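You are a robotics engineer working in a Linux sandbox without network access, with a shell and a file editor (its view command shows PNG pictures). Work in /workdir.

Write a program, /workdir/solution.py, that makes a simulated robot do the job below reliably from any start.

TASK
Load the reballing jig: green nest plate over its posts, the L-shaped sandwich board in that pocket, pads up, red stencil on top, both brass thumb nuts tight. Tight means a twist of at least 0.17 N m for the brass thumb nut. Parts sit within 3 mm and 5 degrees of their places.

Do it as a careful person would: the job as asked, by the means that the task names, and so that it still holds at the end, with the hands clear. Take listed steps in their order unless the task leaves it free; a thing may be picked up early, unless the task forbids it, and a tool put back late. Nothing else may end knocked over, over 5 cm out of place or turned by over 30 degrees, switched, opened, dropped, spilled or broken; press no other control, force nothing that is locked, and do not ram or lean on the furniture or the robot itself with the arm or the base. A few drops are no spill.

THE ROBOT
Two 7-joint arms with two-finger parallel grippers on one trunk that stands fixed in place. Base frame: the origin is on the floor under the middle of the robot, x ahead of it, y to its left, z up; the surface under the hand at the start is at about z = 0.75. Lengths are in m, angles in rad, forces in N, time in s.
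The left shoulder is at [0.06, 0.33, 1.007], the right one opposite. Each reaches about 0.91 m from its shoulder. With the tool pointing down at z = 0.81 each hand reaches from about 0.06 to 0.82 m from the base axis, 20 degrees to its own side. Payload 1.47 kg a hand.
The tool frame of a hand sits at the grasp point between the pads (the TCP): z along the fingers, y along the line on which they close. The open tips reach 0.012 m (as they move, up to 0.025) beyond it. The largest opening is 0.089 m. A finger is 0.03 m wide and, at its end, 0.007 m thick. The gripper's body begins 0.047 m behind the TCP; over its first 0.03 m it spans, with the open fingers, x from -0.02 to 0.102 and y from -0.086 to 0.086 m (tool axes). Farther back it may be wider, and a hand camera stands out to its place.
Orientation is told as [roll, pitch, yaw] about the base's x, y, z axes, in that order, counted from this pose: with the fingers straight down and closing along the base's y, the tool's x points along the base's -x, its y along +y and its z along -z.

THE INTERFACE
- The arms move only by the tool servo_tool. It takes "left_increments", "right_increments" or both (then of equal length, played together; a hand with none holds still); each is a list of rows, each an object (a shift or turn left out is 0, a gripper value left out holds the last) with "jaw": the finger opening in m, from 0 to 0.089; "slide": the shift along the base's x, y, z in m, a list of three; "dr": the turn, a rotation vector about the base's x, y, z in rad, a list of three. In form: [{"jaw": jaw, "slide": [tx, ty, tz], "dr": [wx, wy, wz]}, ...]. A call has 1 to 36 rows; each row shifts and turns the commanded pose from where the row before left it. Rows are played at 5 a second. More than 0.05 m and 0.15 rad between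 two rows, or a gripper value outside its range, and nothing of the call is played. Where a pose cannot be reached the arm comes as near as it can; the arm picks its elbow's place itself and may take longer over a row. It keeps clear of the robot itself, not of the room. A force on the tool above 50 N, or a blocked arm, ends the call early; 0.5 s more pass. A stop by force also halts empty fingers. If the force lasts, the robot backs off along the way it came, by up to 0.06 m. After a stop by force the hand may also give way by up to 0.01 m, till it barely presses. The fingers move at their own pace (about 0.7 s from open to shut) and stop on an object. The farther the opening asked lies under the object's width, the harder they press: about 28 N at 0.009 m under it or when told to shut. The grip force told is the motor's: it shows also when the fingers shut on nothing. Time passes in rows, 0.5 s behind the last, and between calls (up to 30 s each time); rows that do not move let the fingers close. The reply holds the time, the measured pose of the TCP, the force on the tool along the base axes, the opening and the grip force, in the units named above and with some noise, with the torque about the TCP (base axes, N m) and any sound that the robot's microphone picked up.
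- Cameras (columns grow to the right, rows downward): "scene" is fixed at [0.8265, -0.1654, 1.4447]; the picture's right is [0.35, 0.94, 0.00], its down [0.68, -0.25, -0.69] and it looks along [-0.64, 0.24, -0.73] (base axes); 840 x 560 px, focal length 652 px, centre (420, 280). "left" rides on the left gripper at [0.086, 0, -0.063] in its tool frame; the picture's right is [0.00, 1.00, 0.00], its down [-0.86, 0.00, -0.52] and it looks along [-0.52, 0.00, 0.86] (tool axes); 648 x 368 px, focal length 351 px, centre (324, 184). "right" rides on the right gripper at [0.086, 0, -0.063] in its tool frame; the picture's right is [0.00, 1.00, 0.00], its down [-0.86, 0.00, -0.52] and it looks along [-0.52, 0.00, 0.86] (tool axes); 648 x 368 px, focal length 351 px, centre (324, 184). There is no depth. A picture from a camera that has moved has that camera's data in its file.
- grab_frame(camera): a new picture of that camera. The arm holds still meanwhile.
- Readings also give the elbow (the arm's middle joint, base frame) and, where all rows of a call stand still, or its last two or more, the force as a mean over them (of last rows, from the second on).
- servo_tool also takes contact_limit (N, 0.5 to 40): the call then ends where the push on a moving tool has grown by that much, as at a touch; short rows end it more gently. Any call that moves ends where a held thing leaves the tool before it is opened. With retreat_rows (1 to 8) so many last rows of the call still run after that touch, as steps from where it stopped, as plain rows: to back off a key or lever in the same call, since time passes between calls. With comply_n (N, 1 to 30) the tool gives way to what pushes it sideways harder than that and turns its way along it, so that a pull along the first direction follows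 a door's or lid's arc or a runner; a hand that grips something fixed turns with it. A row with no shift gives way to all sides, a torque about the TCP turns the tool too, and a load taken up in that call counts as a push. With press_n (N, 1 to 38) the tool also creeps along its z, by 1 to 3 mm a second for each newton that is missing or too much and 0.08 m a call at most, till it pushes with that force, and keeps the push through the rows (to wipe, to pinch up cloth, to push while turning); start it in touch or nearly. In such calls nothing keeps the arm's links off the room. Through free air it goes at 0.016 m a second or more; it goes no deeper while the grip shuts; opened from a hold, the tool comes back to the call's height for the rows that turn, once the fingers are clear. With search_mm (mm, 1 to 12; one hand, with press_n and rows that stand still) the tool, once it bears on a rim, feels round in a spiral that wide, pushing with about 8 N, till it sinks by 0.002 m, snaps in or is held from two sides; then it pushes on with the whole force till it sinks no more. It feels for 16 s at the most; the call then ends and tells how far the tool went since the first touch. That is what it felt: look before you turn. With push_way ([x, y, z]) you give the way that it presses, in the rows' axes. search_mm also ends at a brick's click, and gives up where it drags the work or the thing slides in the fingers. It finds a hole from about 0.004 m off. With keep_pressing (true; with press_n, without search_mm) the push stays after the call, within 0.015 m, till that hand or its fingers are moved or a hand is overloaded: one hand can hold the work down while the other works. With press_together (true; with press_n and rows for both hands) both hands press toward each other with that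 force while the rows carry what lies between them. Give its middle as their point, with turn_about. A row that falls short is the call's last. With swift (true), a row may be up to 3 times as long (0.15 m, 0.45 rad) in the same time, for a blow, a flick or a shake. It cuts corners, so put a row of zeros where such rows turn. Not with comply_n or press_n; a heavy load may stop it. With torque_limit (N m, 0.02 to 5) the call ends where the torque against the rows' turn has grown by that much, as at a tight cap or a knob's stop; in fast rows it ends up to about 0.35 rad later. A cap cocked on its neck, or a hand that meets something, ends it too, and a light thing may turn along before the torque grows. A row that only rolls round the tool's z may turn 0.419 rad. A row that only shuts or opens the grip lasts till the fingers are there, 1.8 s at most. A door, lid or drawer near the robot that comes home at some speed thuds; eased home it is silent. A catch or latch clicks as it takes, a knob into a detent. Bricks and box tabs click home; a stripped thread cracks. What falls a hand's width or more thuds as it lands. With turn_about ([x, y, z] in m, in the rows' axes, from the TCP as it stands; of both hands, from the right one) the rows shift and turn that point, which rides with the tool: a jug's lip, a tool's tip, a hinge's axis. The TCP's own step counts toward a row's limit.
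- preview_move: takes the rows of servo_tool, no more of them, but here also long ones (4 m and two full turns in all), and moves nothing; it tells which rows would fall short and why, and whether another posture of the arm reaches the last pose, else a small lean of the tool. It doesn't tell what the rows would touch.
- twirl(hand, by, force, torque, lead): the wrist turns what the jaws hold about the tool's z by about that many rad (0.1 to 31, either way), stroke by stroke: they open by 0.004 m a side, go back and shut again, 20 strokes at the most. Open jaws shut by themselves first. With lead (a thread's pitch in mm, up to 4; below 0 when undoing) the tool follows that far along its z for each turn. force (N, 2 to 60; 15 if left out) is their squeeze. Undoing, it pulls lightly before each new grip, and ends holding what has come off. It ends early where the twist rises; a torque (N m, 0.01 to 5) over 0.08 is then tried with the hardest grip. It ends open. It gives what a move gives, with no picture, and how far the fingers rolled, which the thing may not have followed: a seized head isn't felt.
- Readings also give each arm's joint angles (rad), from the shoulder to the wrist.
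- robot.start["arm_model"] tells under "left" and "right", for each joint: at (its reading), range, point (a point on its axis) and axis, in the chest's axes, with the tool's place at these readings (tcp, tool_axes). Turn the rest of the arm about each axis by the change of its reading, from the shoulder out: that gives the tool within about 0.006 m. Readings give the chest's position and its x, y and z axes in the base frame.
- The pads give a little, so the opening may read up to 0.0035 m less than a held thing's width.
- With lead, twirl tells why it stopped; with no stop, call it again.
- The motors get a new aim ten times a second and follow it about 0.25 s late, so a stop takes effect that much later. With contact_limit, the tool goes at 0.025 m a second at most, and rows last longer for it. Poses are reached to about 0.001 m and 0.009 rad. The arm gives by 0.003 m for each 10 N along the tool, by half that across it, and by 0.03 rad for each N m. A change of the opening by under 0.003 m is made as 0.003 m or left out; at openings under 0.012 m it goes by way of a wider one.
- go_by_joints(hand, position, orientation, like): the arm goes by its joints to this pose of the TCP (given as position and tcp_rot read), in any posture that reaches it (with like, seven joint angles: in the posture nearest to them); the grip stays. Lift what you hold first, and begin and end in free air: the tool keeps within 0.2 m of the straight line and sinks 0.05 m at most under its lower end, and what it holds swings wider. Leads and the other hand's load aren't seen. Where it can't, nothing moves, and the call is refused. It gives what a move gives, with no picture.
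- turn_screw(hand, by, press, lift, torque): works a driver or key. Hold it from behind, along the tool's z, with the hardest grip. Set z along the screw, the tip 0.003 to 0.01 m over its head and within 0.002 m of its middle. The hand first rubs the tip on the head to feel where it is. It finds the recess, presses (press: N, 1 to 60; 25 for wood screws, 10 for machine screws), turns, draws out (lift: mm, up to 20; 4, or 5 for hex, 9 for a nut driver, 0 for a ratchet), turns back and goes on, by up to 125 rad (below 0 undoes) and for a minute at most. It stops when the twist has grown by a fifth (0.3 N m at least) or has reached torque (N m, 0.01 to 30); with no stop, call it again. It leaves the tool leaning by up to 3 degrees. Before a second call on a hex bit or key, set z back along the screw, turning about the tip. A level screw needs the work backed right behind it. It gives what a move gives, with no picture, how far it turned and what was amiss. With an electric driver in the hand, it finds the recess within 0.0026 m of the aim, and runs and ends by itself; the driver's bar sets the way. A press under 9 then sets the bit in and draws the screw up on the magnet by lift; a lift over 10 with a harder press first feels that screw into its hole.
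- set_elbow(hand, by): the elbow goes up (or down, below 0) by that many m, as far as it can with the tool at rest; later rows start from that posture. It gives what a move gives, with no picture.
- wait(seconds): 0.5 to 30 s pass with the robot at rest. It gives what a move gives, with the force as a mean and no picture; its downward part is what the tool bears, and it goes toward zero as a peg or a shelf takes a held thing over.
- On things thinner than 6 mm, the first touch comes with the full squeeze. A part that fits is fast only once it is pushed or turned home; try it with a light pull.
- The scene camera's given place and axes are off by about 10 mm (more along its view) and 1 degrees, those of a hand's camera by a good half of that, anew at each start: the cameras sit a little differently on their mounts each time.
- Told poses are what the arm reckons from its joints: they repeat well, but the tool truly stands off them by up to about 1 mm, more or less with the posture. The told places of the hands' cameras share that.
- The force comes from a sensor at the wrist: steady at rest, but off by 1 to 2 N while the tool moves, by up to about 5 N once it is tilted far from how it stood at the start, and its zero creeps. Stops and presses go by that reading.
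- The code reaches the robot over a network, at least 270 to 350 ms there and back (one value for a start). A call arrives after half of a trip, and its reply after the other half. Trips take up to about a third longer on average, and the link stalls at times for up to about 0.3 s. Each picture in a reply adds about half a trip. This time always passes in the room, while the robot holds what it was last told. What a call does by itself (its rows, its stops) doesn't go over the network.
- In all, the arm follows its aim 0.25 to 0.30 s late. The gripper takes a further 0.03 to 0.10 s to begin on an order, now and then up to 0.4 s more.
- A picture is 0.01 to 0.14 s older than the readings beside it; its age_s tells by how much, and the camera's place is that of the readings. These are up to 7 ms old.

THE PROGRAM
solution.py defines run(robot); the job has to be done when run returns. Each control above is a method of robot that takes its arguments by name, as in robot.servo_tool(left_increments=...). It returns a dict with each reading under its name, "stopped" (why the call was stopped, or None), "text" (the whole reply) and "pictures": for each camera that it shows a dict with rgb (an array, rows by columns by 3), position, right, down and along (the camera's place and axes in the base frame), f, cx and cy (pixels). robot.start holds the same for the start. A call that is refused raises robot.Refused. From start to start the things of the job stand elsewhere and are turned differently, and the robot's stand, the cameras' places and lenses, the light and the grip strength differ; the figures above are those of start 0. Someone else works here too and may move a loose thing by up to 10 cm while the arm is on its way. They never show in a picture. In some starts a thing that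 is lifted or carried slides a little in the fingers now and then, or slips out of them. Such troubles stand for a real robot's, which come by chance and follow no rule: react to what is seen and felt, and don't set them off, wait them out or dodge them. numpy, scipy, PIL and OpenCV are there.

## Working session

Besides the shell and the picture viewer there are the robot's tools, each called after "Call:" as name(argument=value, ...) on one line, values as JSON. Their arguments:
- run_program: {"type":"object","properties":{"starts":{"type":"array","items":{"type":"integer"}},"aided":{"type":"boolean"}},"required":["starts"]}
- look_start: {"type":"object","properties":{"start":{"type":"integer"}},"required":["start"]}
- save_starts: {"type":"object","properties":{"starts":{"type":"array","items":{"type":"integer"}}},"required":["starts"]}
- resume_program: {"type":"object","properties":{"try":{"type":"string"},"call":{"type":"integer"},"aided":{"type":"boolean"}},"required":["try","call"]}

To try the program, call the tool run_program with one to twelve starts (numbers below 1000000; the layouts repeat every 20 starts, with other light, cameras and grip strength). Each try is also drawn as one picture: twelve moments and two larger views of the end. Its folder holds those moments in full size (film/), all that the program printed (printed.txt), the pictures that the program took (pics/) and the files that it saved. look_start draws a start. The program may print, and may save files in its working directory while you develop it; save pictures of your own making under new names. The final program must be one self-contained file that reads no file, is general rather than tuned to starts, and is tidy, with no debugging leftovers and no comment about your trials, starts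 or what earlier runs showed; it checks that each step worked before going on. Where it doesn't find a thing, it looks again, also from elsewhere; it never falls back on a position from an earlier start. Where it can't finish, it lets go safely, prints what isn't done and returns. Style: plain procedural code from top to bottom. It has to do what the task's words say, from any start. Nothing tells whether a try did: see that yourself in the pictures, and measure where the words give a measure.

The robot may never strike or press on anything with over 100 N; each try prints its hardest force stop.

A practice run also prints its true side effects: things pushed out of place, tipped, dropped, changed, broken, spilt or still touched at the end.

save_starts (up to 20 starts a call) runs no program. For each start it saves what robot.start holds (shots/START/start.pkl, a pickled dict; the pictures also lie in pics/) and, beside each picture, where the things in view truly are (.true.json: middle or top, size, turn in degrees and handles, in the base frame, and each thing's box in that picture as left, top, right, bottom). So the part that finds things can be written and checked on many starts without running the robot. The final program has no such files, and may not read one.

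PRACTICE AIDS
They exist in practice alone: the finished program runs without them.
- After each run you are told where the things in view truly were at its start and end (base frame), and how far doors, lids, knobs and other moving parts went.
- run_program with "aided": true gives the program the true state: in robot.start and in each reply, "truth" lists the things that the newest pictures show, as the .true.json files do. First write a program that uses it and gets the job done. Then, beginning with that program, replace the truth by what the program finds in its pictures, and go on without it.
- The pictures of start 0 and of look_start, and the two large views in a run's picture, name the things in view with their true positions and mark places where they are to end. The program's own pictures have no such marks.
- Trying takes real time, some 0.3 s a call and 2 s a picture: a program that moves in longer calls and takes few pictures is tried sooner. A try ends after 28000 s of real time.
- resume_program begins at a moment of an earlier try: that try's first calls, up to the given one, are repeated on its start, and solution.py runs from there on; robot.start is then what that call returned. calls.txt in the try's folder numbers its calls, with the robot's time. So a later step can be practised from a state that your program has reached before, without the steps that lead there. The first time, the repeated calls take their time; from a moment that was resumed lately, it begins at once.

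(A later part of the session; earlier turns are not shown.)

View /workdir/v/sc0.png

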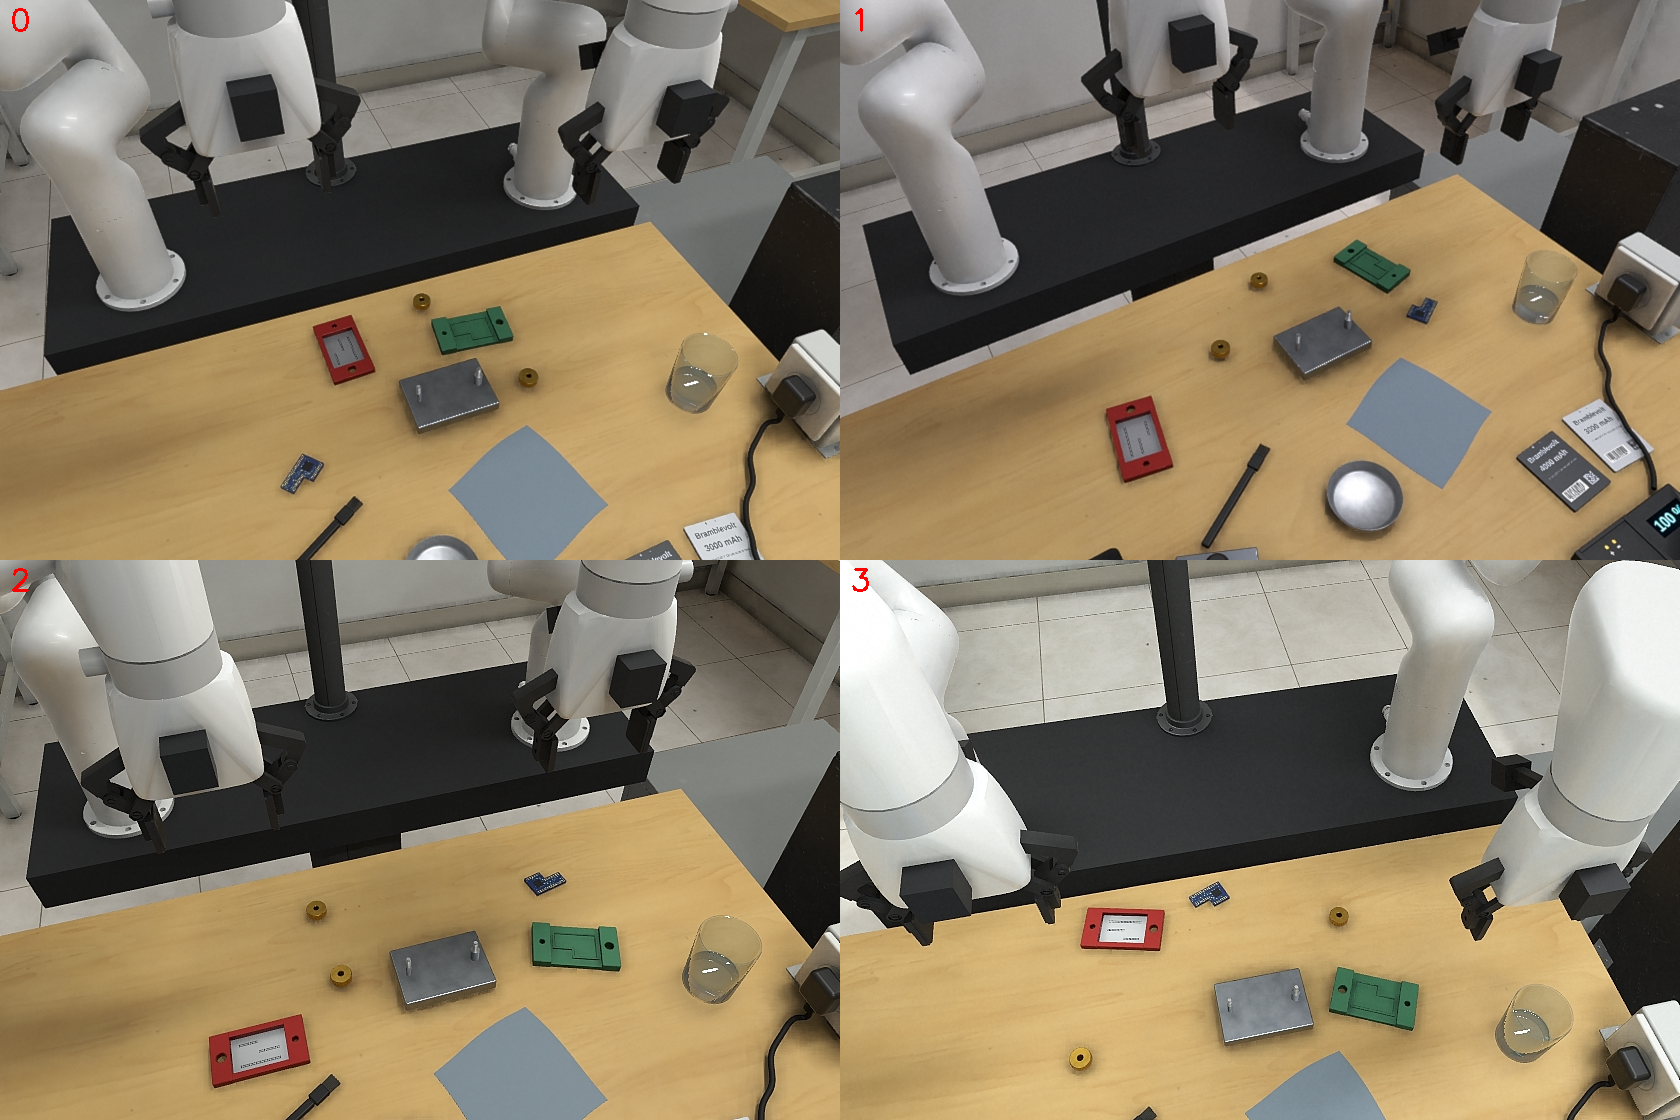

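View /workdir/v/sc1.png

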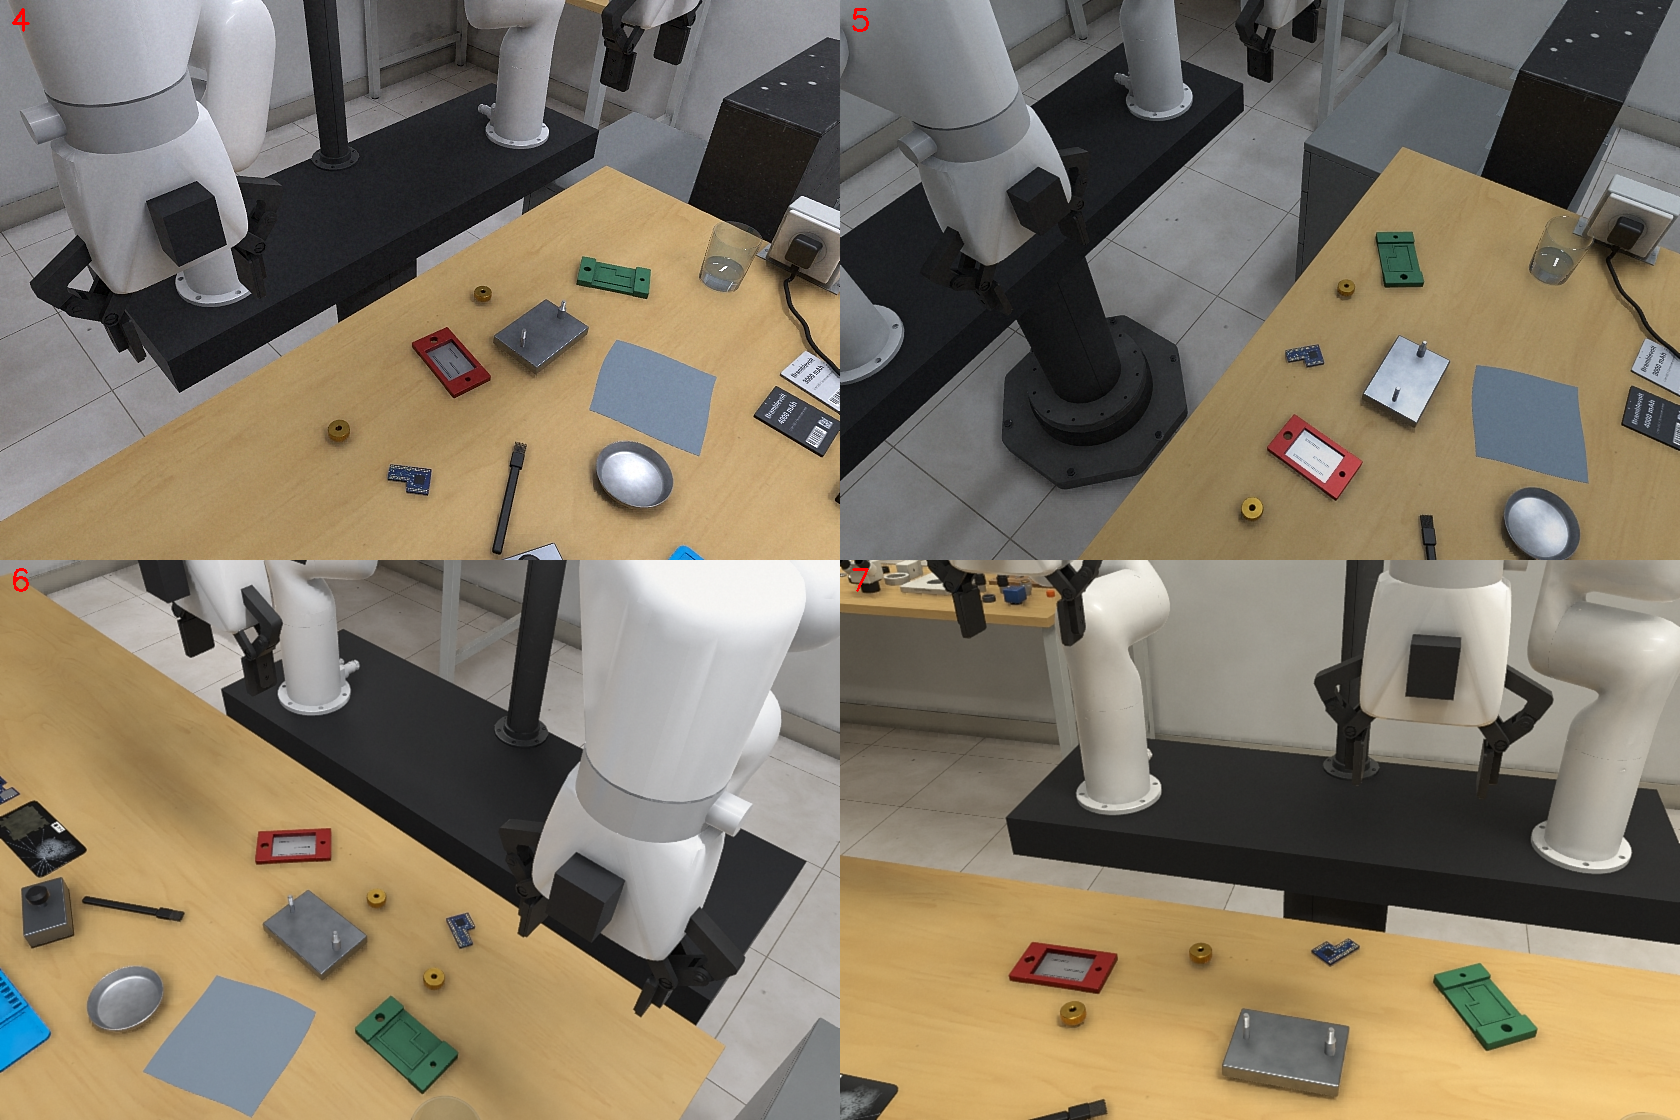

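View /workdir/v/sc2.png

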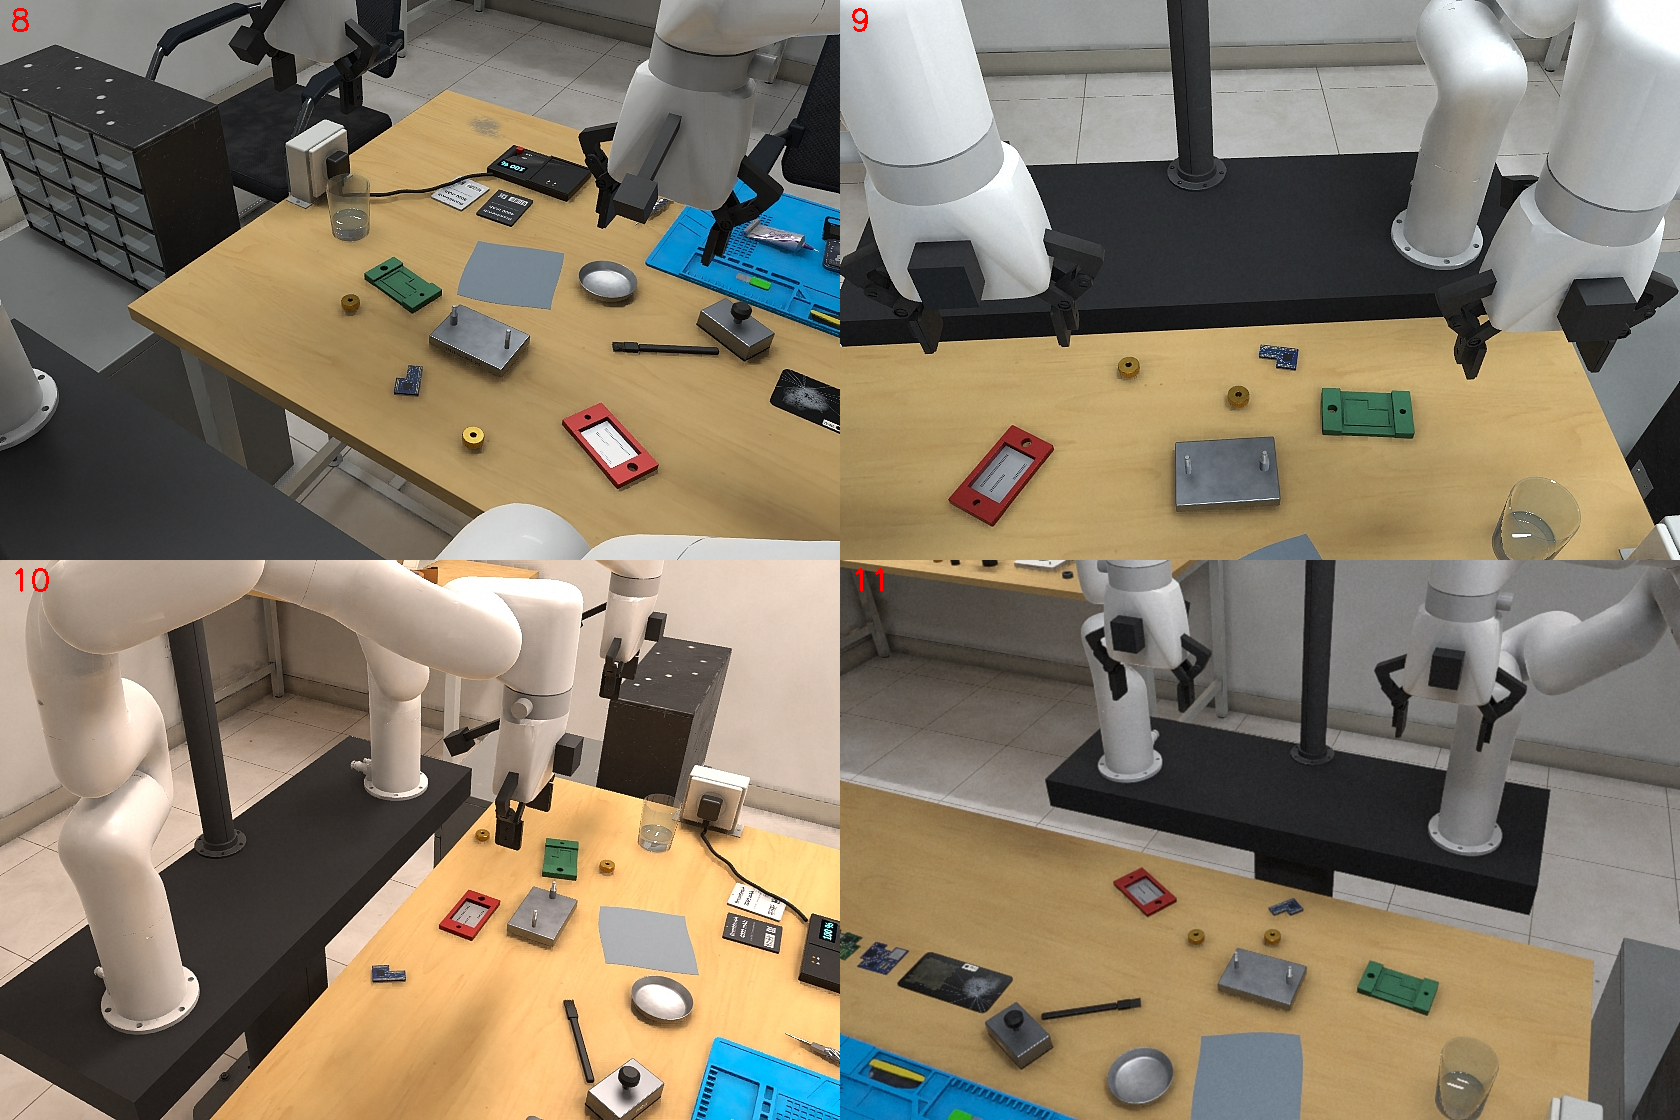

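View /workdir/v/sc4.png

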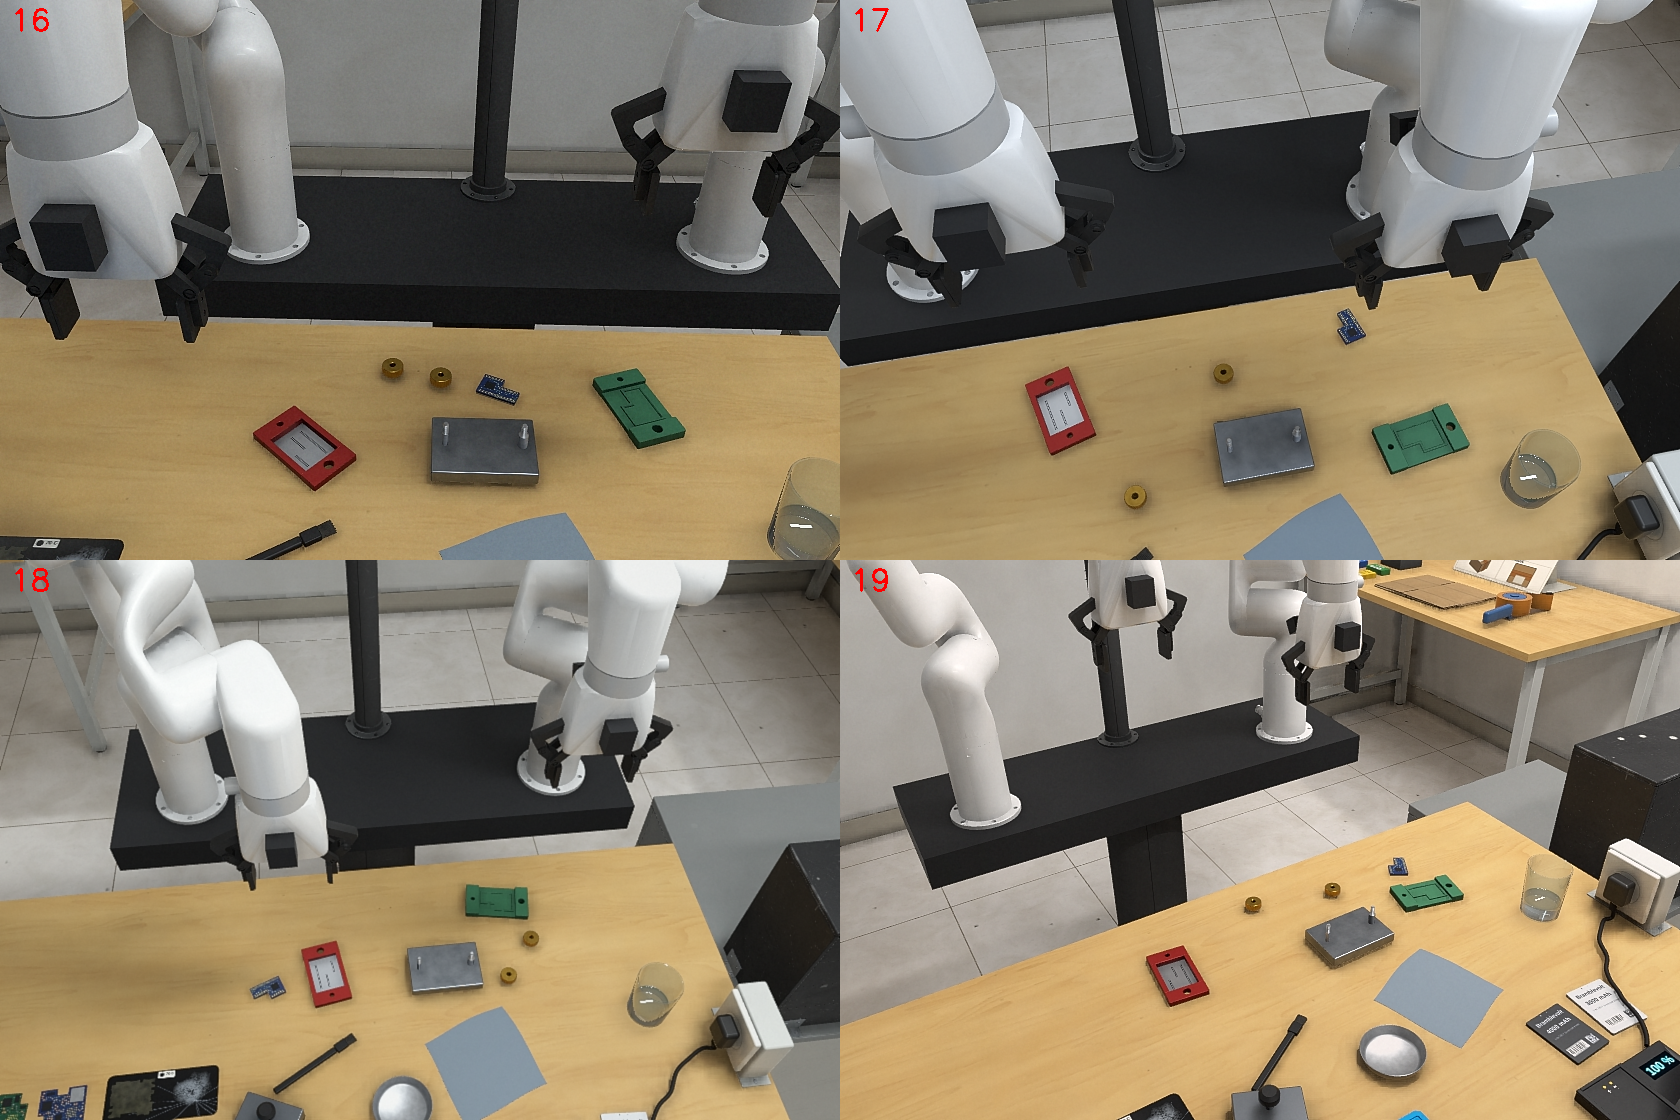

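```bash
cd /workdir; cat > base.py <<'EOF'
import numpy as np, cv2, pickle, math
from scipy.spatial.transform import Rotation as Rot
R0=np.diag([-1.,1,-1])
S={}
def note(r):
    S['last']=r
    return r
def pose(h):
    r=S['last']
    return np.array(r[h+'_position']), Rot.from_euler('xyz',r[h+'_tcp_rot']).as_matrix()@R0
def ori(yaw,pitch=0.,roll=0.):
    return Rot.from_euler('xyz',[roll,pitch,yaw]).as_matrix()@R0
def move(robot,h,p,R=None,jaw=None,step=0.04,hold=1,**kw):
    p0,Rc=pose(h)
    d=np.array(p)-p0
    w=np.zeros(3) if R is None else Rot.from_matrix(R@Rc.T).as_rotvec()
    n=max(1,int(np.ceil(max(np.linalg.norm(d)/step,np.linalg.norm(w)/0.14))))
    rows=[dict(slide=list(d/n),dr=list(w/n)) for _ in range(n)]+[{'slide':[0,0,0]} for _ in range(hold)]
    if jaw is not None: rows[0]['jaw']=jaw
    for i in range(0,len(rows),36):
        r=note(robot.servo_tool(**{h+'_increments':rows[i:i+36]},**kw))
        if r['stopped']: print('stopped',r['stopped']);break
    return r
def truth(r,name):
    return [t for t in r['truth'] if name in t['name']]
EOF
cat > e1.py <<'EOF'
def run(robot):
    note(robot.start)
    T=robot.start['truth']
    print(type(T), str(T)[:300])
    if isinstance(T,dict): T=T['things']
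    h='left'
    move(robot,'right',[0.3,-0.4,1.05])
    shots=[]
    for name in ['nest','jig','stencil','sandwich','nut']:
        t=[t for t in T if name in t['name']][0]
        c=np.array(t['centre']); top=t['foot_top_z'][1]
        # camera straight down
        for dist,yaw,pitch in [(0.13,0,0.543),(0.11,0,0),(0.11,-1.57,0)]:
            R=ori(yaw,pitch)
            cam=R@np.array([0.086,0,-0.063]); al=R@np.array([-0.5167,0,0.8561])
            p=np.array([c[0],c[1],top])-al*dist-cam
            p[2]=max(p[2],top+0.035,0.80)
            cur=pose(h)[0]
            move(robot,h,[cur[0],cur[1],max(cur[2],0.88)])
            move(robot,h,[p[0],p[1],max(p[2],0.88)],R)
            r=move(robot,h,p,R)
            print(name,np.round(p,4),r[h+'_position'],r[h+'_tcp_rot'],list(r['pictures'].keys()),r['time'])
            r=note(robot.grab_frame(camera=h))
            shots.append((name,r))
    print(r['text'])
    pickle.dump(shots,open('shots.pkl','wb'))
EOF
cat base.py e1.py > solution.py
```

```text
(no output)
```

Call:
run_program(starts=[0], aided=true)

```text
start 0: the program crashed; ended at 8 s after 5 calls; force stops 0; side effects: none; picture: runs/003_start0/film.png
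truly, at the start (base frame, m): green nest plate middle [0.326, 0.09, 0.755], turned -95.0 degrees; sandwich board middle [0.456, -0.174, 0.752], turned -45.0 degrees; red stencil middle [0.296, -0.083, 0.754], turned -177.0 degrees; brass thumb nut middle [0.257, 0.042, 0.757], turned -71.0 degrees; brass thumb nut middle [0.425, 0.125, 0.757], turned 32.0 degrees; drinking glass middle [0.512, 0.305, 0.793], turned 90.0 degrees; reballing jig middle [0.415, 0.02, 0.774], turned -90.0 degrees; battery charger plug middle [0.58, 0.39, 0.806], turned 0.0 degrees; polishing cloth middle [0.564, 0.056, 0.75], its own corners [[0.649, 0.016, 0.751], [0.603, 0.136, 0.75], [0.482, 0.096, 0.751], [0.528, -0.024, 0.75]], 100% lying open; board brush middle [0.54, -0.178, 0.753], turned 121.0 degrees; battery charger cord middle [0.655, 0.293, 0.759]; spare battery middle [0.695, 0.225, 0.752], turned 86.0 degrees; spare battery middle [0.7, 0.145, 0.752], turned 93.0 degrees; press weight middle [0.615, -0.24, 0.776], turned 66.0 degrees; steel parts dish middle [0.615, -0.065, 0.758], turned 90.0 degrees
truly, at the end (base frame, m): green nest plate middle [0.326, 0.09, 0.755], turned -95.0 degrees; sandwich board middle [0.456, -0.174, 0.752], turned -45.0 degrees; red stencil middle [0.296, -0.083, 0.754], turned -177.0 degrees; brass thumb nut middle [0.257, 0.042, 0.757], turned -71.0 degrees; brass thumb nut middle [0.425, 0.125, 0.757], turned 32.0 degrees; reballing jig middle [0.415, 0.02, 0.774], turned -90.0 degrees; polishing cloth middle [0.564, 0.056, 0.75], its own corners [[0.649, 0.016, 0.751], [0.603, 0.136, 0.75], [0.482, 0.096, 0.751], [0.528, -0.024, 0.75]], 100% lying open; drinking glass middle [0.512, 0.305, 0.793], turned 90.0 degrees; steel parts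 dish middle [0.615, -0.065, 0.758], turned 90.0 degrees; board brush middle [0.54, -0.178, 0.753], turned 121.0 degrees; spare battery middle [0.7, 0.145, 0.752], turned 93.0 degrees; battery charger cord middle [0.655, 0.293, 0.759]; spare battery middle [0.695, 0.225, 0.752], turned 86.0 degrees; battery charger plug middle [0.58, 0.39, 0.806], turned 0.0 degrees; old phone screen middle [0.56, -0.385, 0.751], turned 90.0 degrees; logic board middle [0.56, -0.515, 0.751], turned 92.0 degrees
<class 'list'> [{'name': 'green nest plate', 'centre': [0.326, 0.09, 0.755], 'size': [0.1, 0.056, 0.011], 'yaw': -95.0, 'tilt': 0, 'foot_top_z': [0.75, 0.761]}, {'name': 'sandwich board', 'centre': [0.456, -0.174, 0.752], 'size': [0.046, 0.03, 0.005], 'yaw': -45.0, 'tilt': 0, 'foot_top_z': [0.75, 0.755]}, {'name':
nest [0.3671 0.09   0.8   ] [0.3678, 0.0901, 0.8001] [0.007, 0.541, -0.003] [] 7.4
Traceback (most recent call last):
  File "solution.py", line 43, in run
    cur=pose(h)[0]
        ~~~~^^^
  File "solution.py", line 10, in pose
    return np.array(r[h+'_position']), Rot.from_euler('xyz',r[h+'_tcp_rot']).as_matrix()@R0
                    ~^^^^^^^^^^^^^^^
KeyError: 'left_position'
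```

```bash
cd /workdir; sed -i 's/r=note(robot.grab_frame(camera=h))/g=robot.grab_frame(camera=h); print({k:v for k,v in g.items() if k not in ("pictures","truth")}) if not shots else None/; s/shots.append((name,r))/shots.append((name,r,g))/' e1.py; cat base.py e1.py > solution.py
```

```text
(no output)
```

Call:
run_program(starts=[0], aided=true)

```text
start 0: the program ran to its end; ended at 89 s after 61 calls; force stops 0; side effects: none; picture: runs/004_start0/film.png
truly, at the start (base frame, m): green nest plate middle [0.326, 0.09, 0.755], turned -95.0 degrees; sandwich board middle [0.456, -0.174, 0.752], turned -45.0 degrees; red stencil middle [0.296, -0.083, 0.754], turned -177.0 degrees; brass thumb nut middle [0.257, 0.042, 0.757], turned -71.0 degrees; brass thumb nut middle [0.425, 0.125, 0.757], turned 32.0 degrees; drinking glass middle [0.512, 0.305, 0.793], turned 90.0 degrees; reballing jig middle [0.415, 0.02, 0.774], turned -90.0 degrees; battery charger plug middle [0.58, 0.39, 0.806], turned 0.0 degrees; polishing cloth middle [0.564, 0.056, 0.75], its own corners [[0.649, 0.016, 0.751], [0.603, 0.136, 0.75], [0.482, 0.096, 0.751], [0.528, -0.024, 0.75]], 100% lying open; board brush middle [0.54, -0.178, 0.753], turned 121.0 degrees; battery charger cord middle [0.655, 0.293, 0.759]; spare battery middle [0.695, 0.225, 0.752], turned 86.0 degrees; spare battery middle [0.7, 0.145, 0.752], turned 93.0 degrees; press weight middle [0.615, -0.24, 0.776], turned 66.0 degrees; steel parts dish middle [0.615, -0.065, 0.758], turned 90.0 degrees
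truly, at the end (base frame, m): green nest plate middle [0.326, 0.09, 0.755], turned -95.0 degrees; sandwich board middle [0.456, -0.174, 0.752], turned -45.0 degrees; red stencil middle [0.296, -0.083, 0.754], turned -177.0 degrees; brass thumb nut middle [0.257, 0.042, 0.757], turned -71.0 degrees; brass thumb nut middle [0.425, 0.125, 0.757], turned 32.0 degrees; reballing jig middle [0.415, 0.02, 0.774], turned -90.0 degrees; polishing cloth middle [0.564, 0.056, 0.75], its own corners [[0.649, 0.016, 0.751], [0.603, 0.136, 0.75], [0.482, 0.096, 0.751], [0.528, -0.024, 0.75]], 100% lying open; board brush middle [0.54, -0.178, 0.753], turned 121.0 degrees; steel parts dish middle [0.615, -0.065, 0.758], turned 90.0 degrees; drinking glass middle [0.512, 0.305, 0.793], turned 90.0 degrees; old phone screen middle [0.56, -0.385, 0.751], turned 90.0 degrees; logic board middle [0.56, -0.515, 0.751], turned 92.0 degrees; logic board middle [0.56, -0.59, 0.751], turned 88.0 degrees; press weight middle [0.615, -0.24, 0.776], turned 66.0 degrees
<class 'list'> [{'name': 'green nest plate', 'centre': [0.326, 0.09, 0.755], 'size': [0.1, 0.056, 0.011], 'yaw': -95.0, 'tilt': 0, 'foot_top_z': [0.75, 0.761]}, {'name': 'sandwich board', 'centre': [0.456, -0.174, 0.752], 'size': [0.046, 0.03, 0.005], 'yaw': -45.0, 'tilt': 0, 'foot_top_z': [0.75, 0.755]}, {'name':
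nest [0.3671 0.09   0.8   ] [0.3678, 0.0901, 0.8001] [0.007, 0.541, -0.003] [] 7.4
{'stopped': None, 'text': 'taken', 'taken': ''}
nest [0.3552 0.09   0.8   ] [0.3551, 0.0903, 0.7999] [0.004, 0.0, -0.002] [] 12.7
nest [0.326  0.0608 0.8   ] [0.3255, 0.0618, 0.8003] [0.006, 0.005, -1.564] [] 19.8
jig [0.4561 0.02   0.832 ] [0.4554, 0.0199, 0.8322] [0.004, 0.538, 0.0] [] 26.6
jig [0.4442 0.02   0.832 ] [0.4438, 0.0201, 0.8322] [-0.002, -0.002, 0.002] [] 31.9
jig [ 0.415  -0.0092  0.832 ] [0.4163, -0.0068, 0.8728] [0.005, 0.0, -1.52] [] 38.2
stencil [ 0.3371 -0.083   0.8   ] [0.3371, -0.0823, 0.7998] [0.002, 0.539, 0.0] [] 45.1
stencil [ 0.3252 -0.083   0.8   ] [0.3252, -0.0824, 0.7989] [0.0, 0.0, -0.002] [] 50.7
stencil [ 0.296  -0.1122  0.8   ] [0.2959, -0.1123, 0.8004] [0.0, 0.002, -1.574] [] 57.8
sandwich [ 0.4971 -0.174   0.8   ] [0.3173, -0.1174, 0.8801] [-0.035, 0.045, -1.419] [] 62.1
sandwich [ 0.4852 -0.174   0.8   ] [0.3256, -0.1193, 0.879] [-0.035, 0.042, -1.354] [] 66.0
sandwich [ 0.456  -0.2032  0.8   ] [0.3285, -0.1201, 0.8795] [-0.031, 0.03, -1.354] [] 69.9
nut [0.2981 0.042  0.8   ] [0.298, 0.0418, 0.7996] [0.004, 0.543, 0.005] [] 76.5
nut [0.2862 0.042  0.8   ] [0.2864, 0.0421, 0.8002] [-0.003, -0.005, 0.0] [] 82.0
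nut [0.257  0.0128 0.8   ] [0.2563, 0.0134, 0.8001] [0.002, 0.002, -1.573] [] 88.9
time: 88.9
left_position: [0.2563, 0.0134, 0.8001]
left_tcp_rot: [0.002, 0.002, -1.573]
left_contact_force: [0.3, 0.2, 0.1]
left_moment: [-0.05, 0.06, 0.01]
left_grip_width: 0.0887
left_grasp_force: 0.1
left_joint angles: [2.587, -1.072, -1.546, 2.485, -1.232, 1.199, -2.843]
left_elbow: [0.3059, 0.4211, 1.1482]
right_position: [0.2998, -0.3998, 1.0494]
right_tcp_rot: [0.0, 0.0, 0.002]
right_contact_force: [0.3, 0.1, -0.1]
right_moment: [-0.01, 0.05, 0.0]
right_grip_width: 0.0887
right_grasp_force: 0.1
right_joint angles: [0.719, -1.056, -0.574, 2.419, -0.496, 1.684, -2.794]
right_elbow: [-0.0972, -0.505, 1.1902]
left joints allow a turn about the tool's z of: [0.175, -6.283]
chest position: [-0.0001, -0.0, 1.0071]
chest axes: [[1.0, 0.0, 0.0], [0.0, 1.0, 0.0], [0.0, 0.0, 1.0]]
```

```bash
cd /workdir; ls runs/004_start0 runs/004_start0/pics; cat runs/004_start0/calls.txt | cut -c1-200 | sed -n 30,50p; python3 -c "
import cv2,numpy as np,glob
fs=sorted(glob.glob('runs/004_start0/pics/*left.png'))
print(fs)
ims=[cv2.imread(f) for f in fs][-15:]
cv2.imwrite('v/a.png',np.vstack([np.hstack(ims[i:i+3]) for i in (0,3,6,12)]))
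"
```

```text
runs/004_start0:
calls.txt
film
film.png
pics
printed.txt
shots.pkl
solution.py

runs/004_start0/pics:
000_left.json
000_left.png
000_right.json
000_right.png
000_scene.json
000_scene.png
006_left.json
006_left.png
011_left.json
011_left.png
016_left.json
016_left.png
021_left.json
021_left.png
026_left.json
026_left.png
031_left.json
031_left.png
036_left.json
036_left.png
041_left.json
041_left.png
046_left.json
046_left.png
051_left.json
051_left.png
055_left.json
055_left.png
060_left.json
060_left.png
065_left.json
065_left.png
070_left.json
070_left.png
075_left.json
075_left.png
30 47.2 s servo_tool
31 49.1 s servo_tool
32 50.7 s servo_tool
33 51.0 s grab_frame
34 52.9 s servo_tool
35 56.3 s servo_tool
36 57.8 s servo_tool
37 58.1 s grab_frame
38 59.7 s servo_tool
39 61.0 s servo_tool
40 62.1 s servo_tool
41 62.4 s grab_frame
42 63.8 s servo_tool
43 64.9 s servo_tool
44 66.0 s servo_tool
45 66.3 s grab_frame
46 67.7 s servo_tool
47 68.8 s servo_tool
48 69.9 s servo_tool
49 70.2 s grab_frame
50 71.6 s servo_tool
['runs/004_start0/pics/000_left.png', 'runs/004_start0/pics/006_left.png', 'runs/004_start0/pics/011_left.png', 'runs/004_start0/pics/016_left.png', 'runs/004_start0/pics/021_left.png', 'runs/004_start0/pics/026_left.png', 'runs/004_start0/pics/031_left.png', 'runs/004_start0/pics/036_left.png', 'runs/004_start0/pics/041_left.png', 'runs/004_start0/pics/046_left.png', 'runs/004_start0/pics/051_left.png', 'runs/004_start0/pics/055_left.png', 'runs/004_start0/pics/060_left.png', 'runs/004_start0/pics/065_left.png', 'runs/004_start0/pics/070_left.png', 'runs/004_start0/pics/075_left.png']
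```

View /workdir/v/a.png

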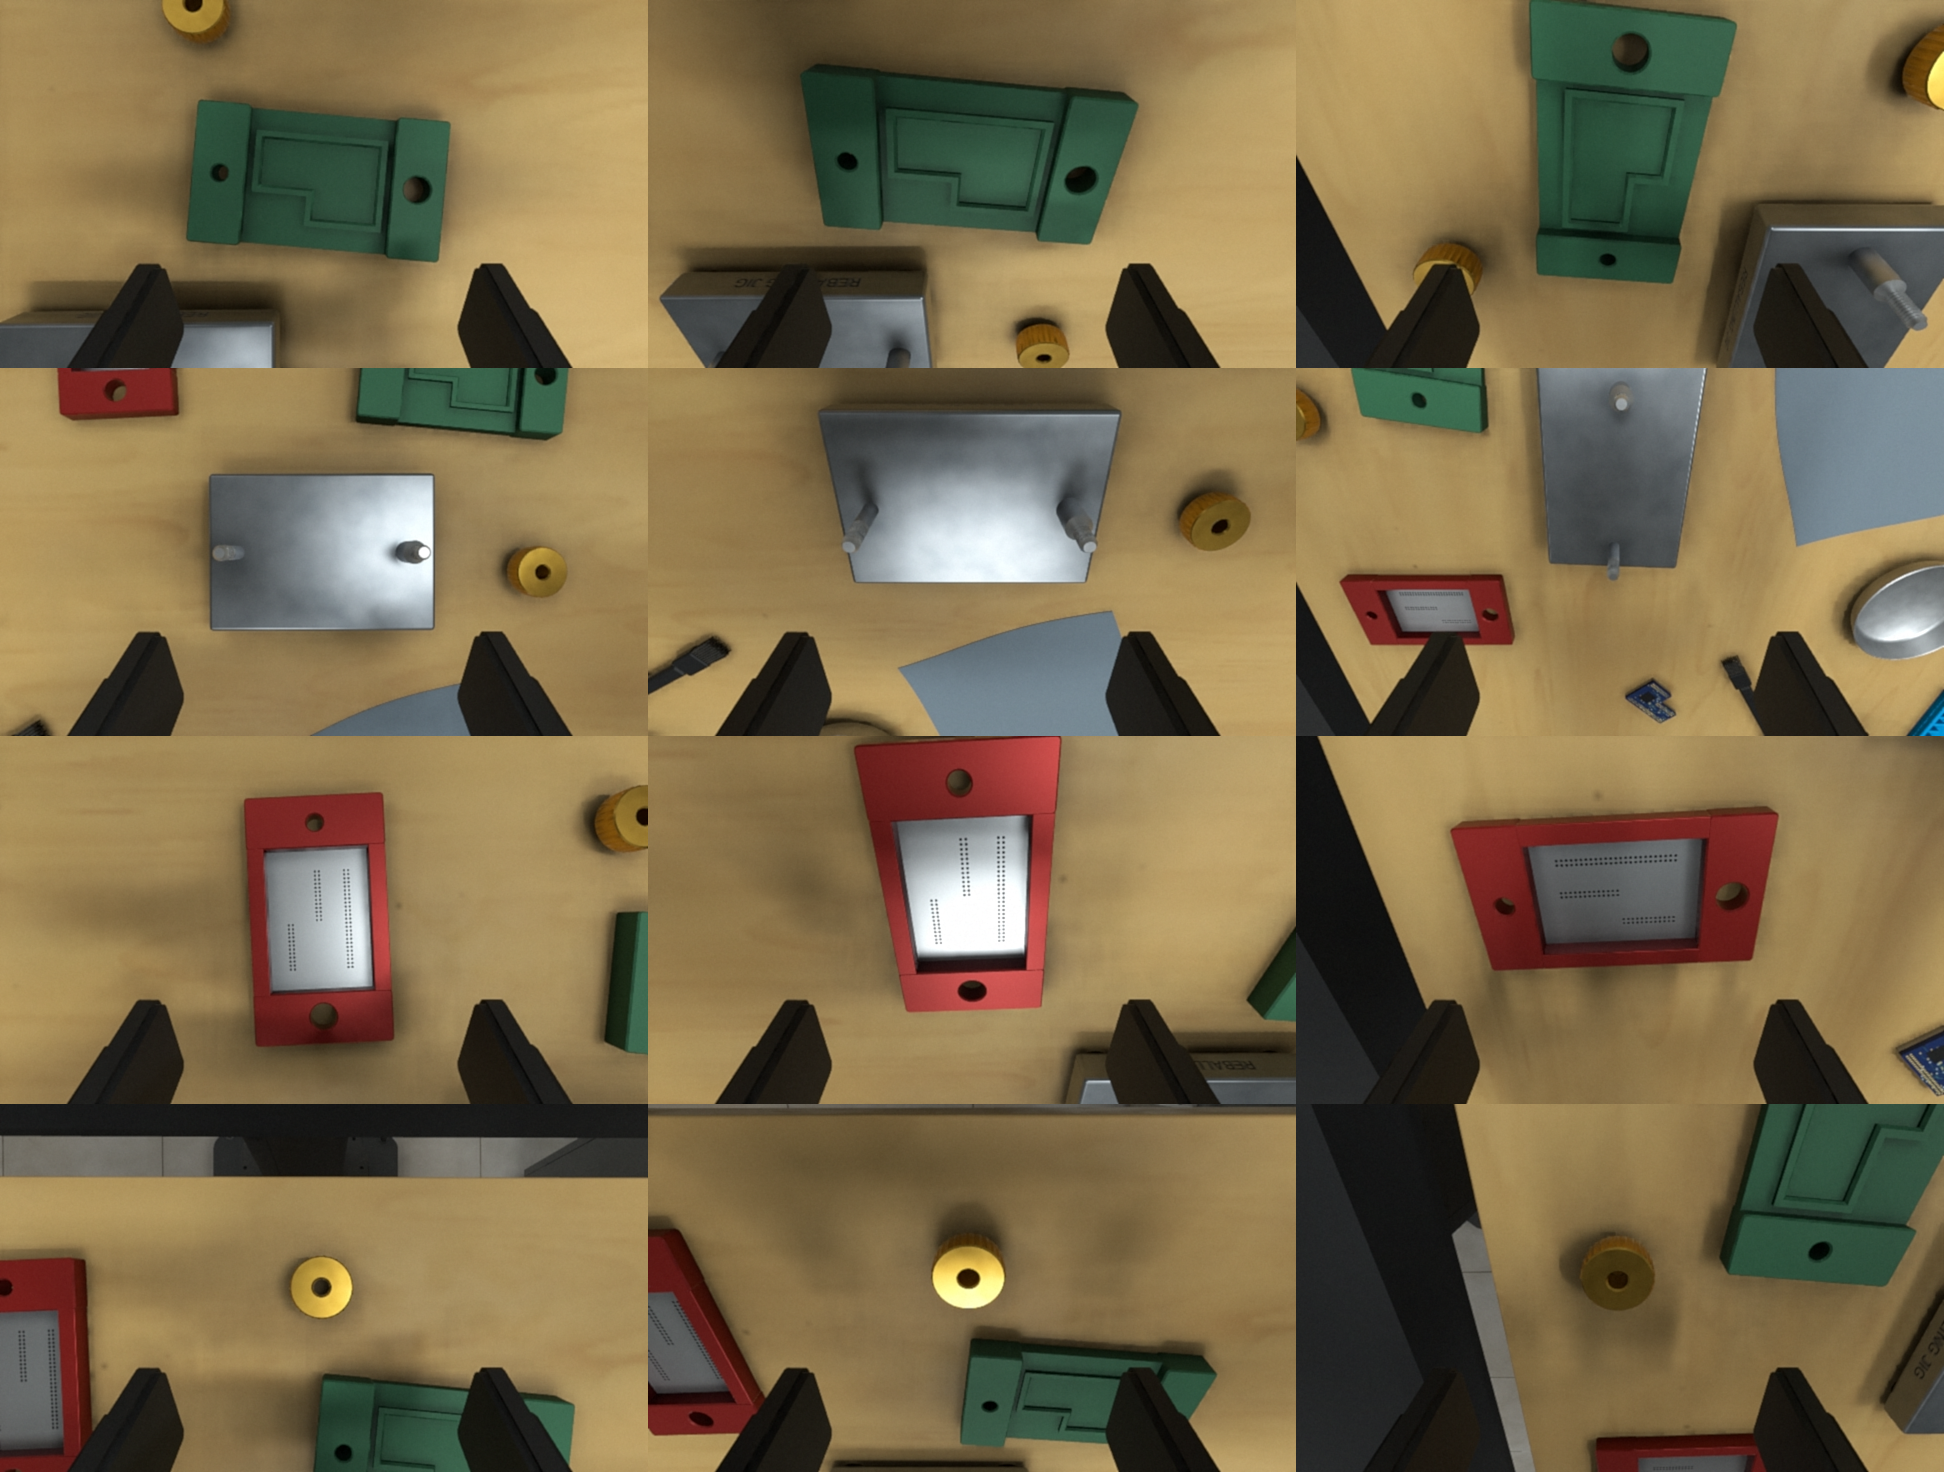

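```bash
cd /workdir; python3 -c "
import pickle,numpy as np
np.set_printoptions(precision=4,suppress=True,linewidth=150)
for s in [0,5,19,4]:
    st=pickle.load(open(f'shots/{s}/start.pkl','rb'))
    print(s,st['chest position'],st['chest axes'])
    for h in ['left','right']:
        m=st['arm_model'][h];P=np.array(m['point'])
        print(h,m['at'],P[0],np.linalg.norm(P[3]-P[1]),np.linalg.norm(P[5]-P[3]),np.linalg.norm((P[6]-P[5])[:2]),P[5][2]-m['tcp'][2])
S=pickle.load(open('runs/004_start0/shots.pkl','rb'))
for n,r,g in S: print(n,r['left_position'],r['left_tcp_rot'],r['left_joint angles'],r['left_elbow'],r['stopped'])
print(S[9][1]['text'])
print(S[0][2]['pictures']['left'].keys())
"
```

```text
0 [-0.0001, -0.0, 1.0071] [[1.0, 0.0004, 0.0], [-0.0004, 1.0, 0.0], [0.0, 0.0, 1.0]]
left [0.66846, -0.34872, -0.26843, 2.13419, -0.0932, 1.34495, -2.70509] [0.06 0.33 0.  ] 0.29770505538200054 0.3512020643447302 0.07605294208641768 0.2467
right [1.03097, -0.42743, -0.36582, 2.06525, -0.14957, 1.47969, -2.43439] [ 0.06 -0.33  0.  ] 0.29771113516292935 0.35117844466880366 0.07602328590635897 0.24680000000000002
5 [-0.0001, 0.0, 1.007] [[1.0, 0.0004, 0.0], [-0.0004, 1.0, 0.0], [0.0, 0.0, 1.0]]
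left [0.69935, -0.22585, -0.23475, 1.99613, -0.05219, 1.36607, -2.65866] [0.06 0.33 0.  ] 0.2976705225580793 0.3512071895619451 0.07586092538323005 0.24680000000000002
right [1.36502, -0.63966, -0.81681, 2.21517, -0.45815, 1.41284, -2.40821] [ 0.06 -0.33  0.  ] 0.2976418149386944 0.3511353300367253 0.076195144202239 0.2467
19 [-0.0001, 0.0001, 1.007] [[1.0, 0.0004, 0.0], [-0.0004, 1.0, 0.0], [0.0, 0.0, 1.0]]
left [0.68033, -0.25447, -0.24976, 2.19021, -0.06737, 1.19817, -2.67734] [0.06 0.33 0.  ] 0.29769450784319146 0.35114790331141094 0.07607115090492587 0.2467
right [1.02538, -0.39724, -0.35552, 2.02022, -0.13439, 1.4954, -2.43543] [ 0.06 -0.33  0.  ] 0.29764166375022166 0.351129577221857 0.07611024898132972 0.24670000000000003
4 [-0.0001, 0.0001, 1.0071] [[1.0, 0.0004, 0.0], [-0.0004, 1.0, 0.0], [0.0, 0.0, 1.0]]
left [0.44349, 0.10507, 0.22218, 1.54514, -0.02304, 1.49348, -2.47243] [0.06 0.33 0.  ] 0.2976570005896048 0.35111754442066834 0.07605945043188253 0.24680000000000002
right [-1.27252, -0.39287, 0.73443, 2.10015, 0.26808, 1.34931, 2.50315] [ 0.06 -0.33  0.  ] 0.2976827841847762 0.3512334124197184 0.0758023746329889 0.2469
nest [0.3678, 0.0901, 0.8001] [0.007, 0.541, -0.003] [0.702, 0.368, -0.19, 2.08, 0.337, 1.21, -2.841] [0.1841, 0.238, 1.262] None
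nest [0.3551, 0.0903, 0.7999] [0.004, 0.0, -0.002] [0.766, 0.026, -0.084, 2.567, 0.0, 0.552, -2.461] [0.1059, 0.2918, 1.299] None
nest [0.3255, 0.0618, 0.8003] [0.006, 0.005, -1.564] [2.391, -1.271, -1.513, 2.457, -1.339, 1.381, -3.012] [0.2999, 0.4819, 1.0968] None
jig [0.4554, 0.0199, 0.8322] [0.004, 0.538, 0.0] [2.845, -1.178, -1.831, 1.517, -0.675, 1.604, -2.066] [0.3389, 0.3621, 1.1068] None
jig [0.4438, 0.0201, 0.8322] [-0.002, -0.002, 0.002] [2.62, -0.93, -1.731, 2.049, -1.035, 1.169, -1.777] [0.2941, 0.4049, 1.1759] None
jig [0.4163, -0.0068, 0.8728] [0.005, 0.0, -1.52] [2.808, -1.766, -1.157, 1.988, -1.597, 2.026, -3.058] [0.351, 0.38, 0.9709] None
stencil [0.3371, -0.0823, 0.7998] [0.002, 0.539, 0.0] [2.976, -1.669, -1.475, 1.662, -1.117, 1.707, -1.59] [0.357, 0.3268, 0.9839] None
stencil [0.3252, -0.0824, 0.7989] [0.0, 0.0, -0.002] [2.923, -1.478, -1.52, 2.04, -1.464, 1.574, -1.318] [0.3562, 0.3418, 1.0371] None
stencil [0.2959, -0.1123, 0.8004] [0.0, 0.002, -1.574] [3.04, -1.55, -1.482, 1.997, -1.513, 1.644, -2.819] [0.3571, 0.3079, 1.0181] None
sandwich [0.3173, -0.1174, 0.8801] [-0.035, 0.045, -1.419] [3.061, -1.054, -1.609, 1.847, -1.031, 1.436, -2.854] [0.3191, 0.298, 1.15] None
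sandwich [0.3256, -0.1193, 0.879] [-0.035, 0.042, -1.354] [3.065, -1.072, -1.611, 1.826, -1.045, 1.443, -2.803] [0.322, 0.298, 1.1451] None
sandwich [0.3285, -0.1201, 0.8795] [-0.031, 0.03, -1.354] [3.056, -1.089, -1.597, 1.829, -1.068, 1.447, -2.798] [0.3242, 0.3, 1.1411] None
nut [0.298, 0.0418, 0.7996] [0.004, 0.543, 0.005] [2.56, -1.077, -1.752, 2.187, -0.672, 1.26, -1.855] [0.308, 0.431, 1.137] None
nut [0.2864, 0.0421, 0.8002] [-0.003, -0.005, 0.0] [2.431, -0.747, -1.571, 2.539, -1.03, 0.918, -1.496] [0.2451, 0.4199, 1.222] None
nut [0.2563, 0.0134, 0.8001] [0.002, 0.002, -1.573] [2.587, -1.072, -1.546, 2.485, -1.232, 1.199, -2.843] [0.3059, 0.4211, 1.1482] None
time: 62.1
left_position: [0.3173, -0.1174, 0.8801]
left_tcp_rot: [-0.035, 0.045, -1.419]
left_contact_force: [0.2, 0.3, 0.0]
left_moment: [-0.05, 0.04, 0.01]
left_grip_width: 0.0887
left_grasp_force: 0.2
left_joint angles: [3.061, -1.054, -1.609, 1.847, -1.031, 1.436, -2.854]
left_elbow: [0.3191, 0.298, 1.15]
left hand out of reach, approached as far as the arm can: row 1 (row 1: joint 1 at its end (1 is at the shoulder); short by 0.017 m and 0.122 rad)
right_position: [0.2998, -0.3998, 1.0495]
right_tcp_rot: [0.0, 0.0, 0.002]
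right_contact_force: [0.1, -0.1, -0.2]
right_moment: [0.02, 0.0, 0.0]
right_grip_width: 0.0887
right_grasp_force: 0.1
right_joint angles: [0.719, -1.056, -0.574, 2.419, -0.496, 1.684, -2.794]
right_elbow: [-0.0972, -0.505, 1.1902]
left joints allow a turn about the tool's z of: [0.175, -5.934]
chest position: [-0.0001, -0.0, 1.0071]
chest axes: [[1.0, 0.0, 0.0], [0.0, 1.0, 0.0], [0.0, 0.0, 1.0]]
dict_keys(['position', 'right', 'down', 'along', 'f', 'cx', 'cy', 'age_s', 'rgb'])
```

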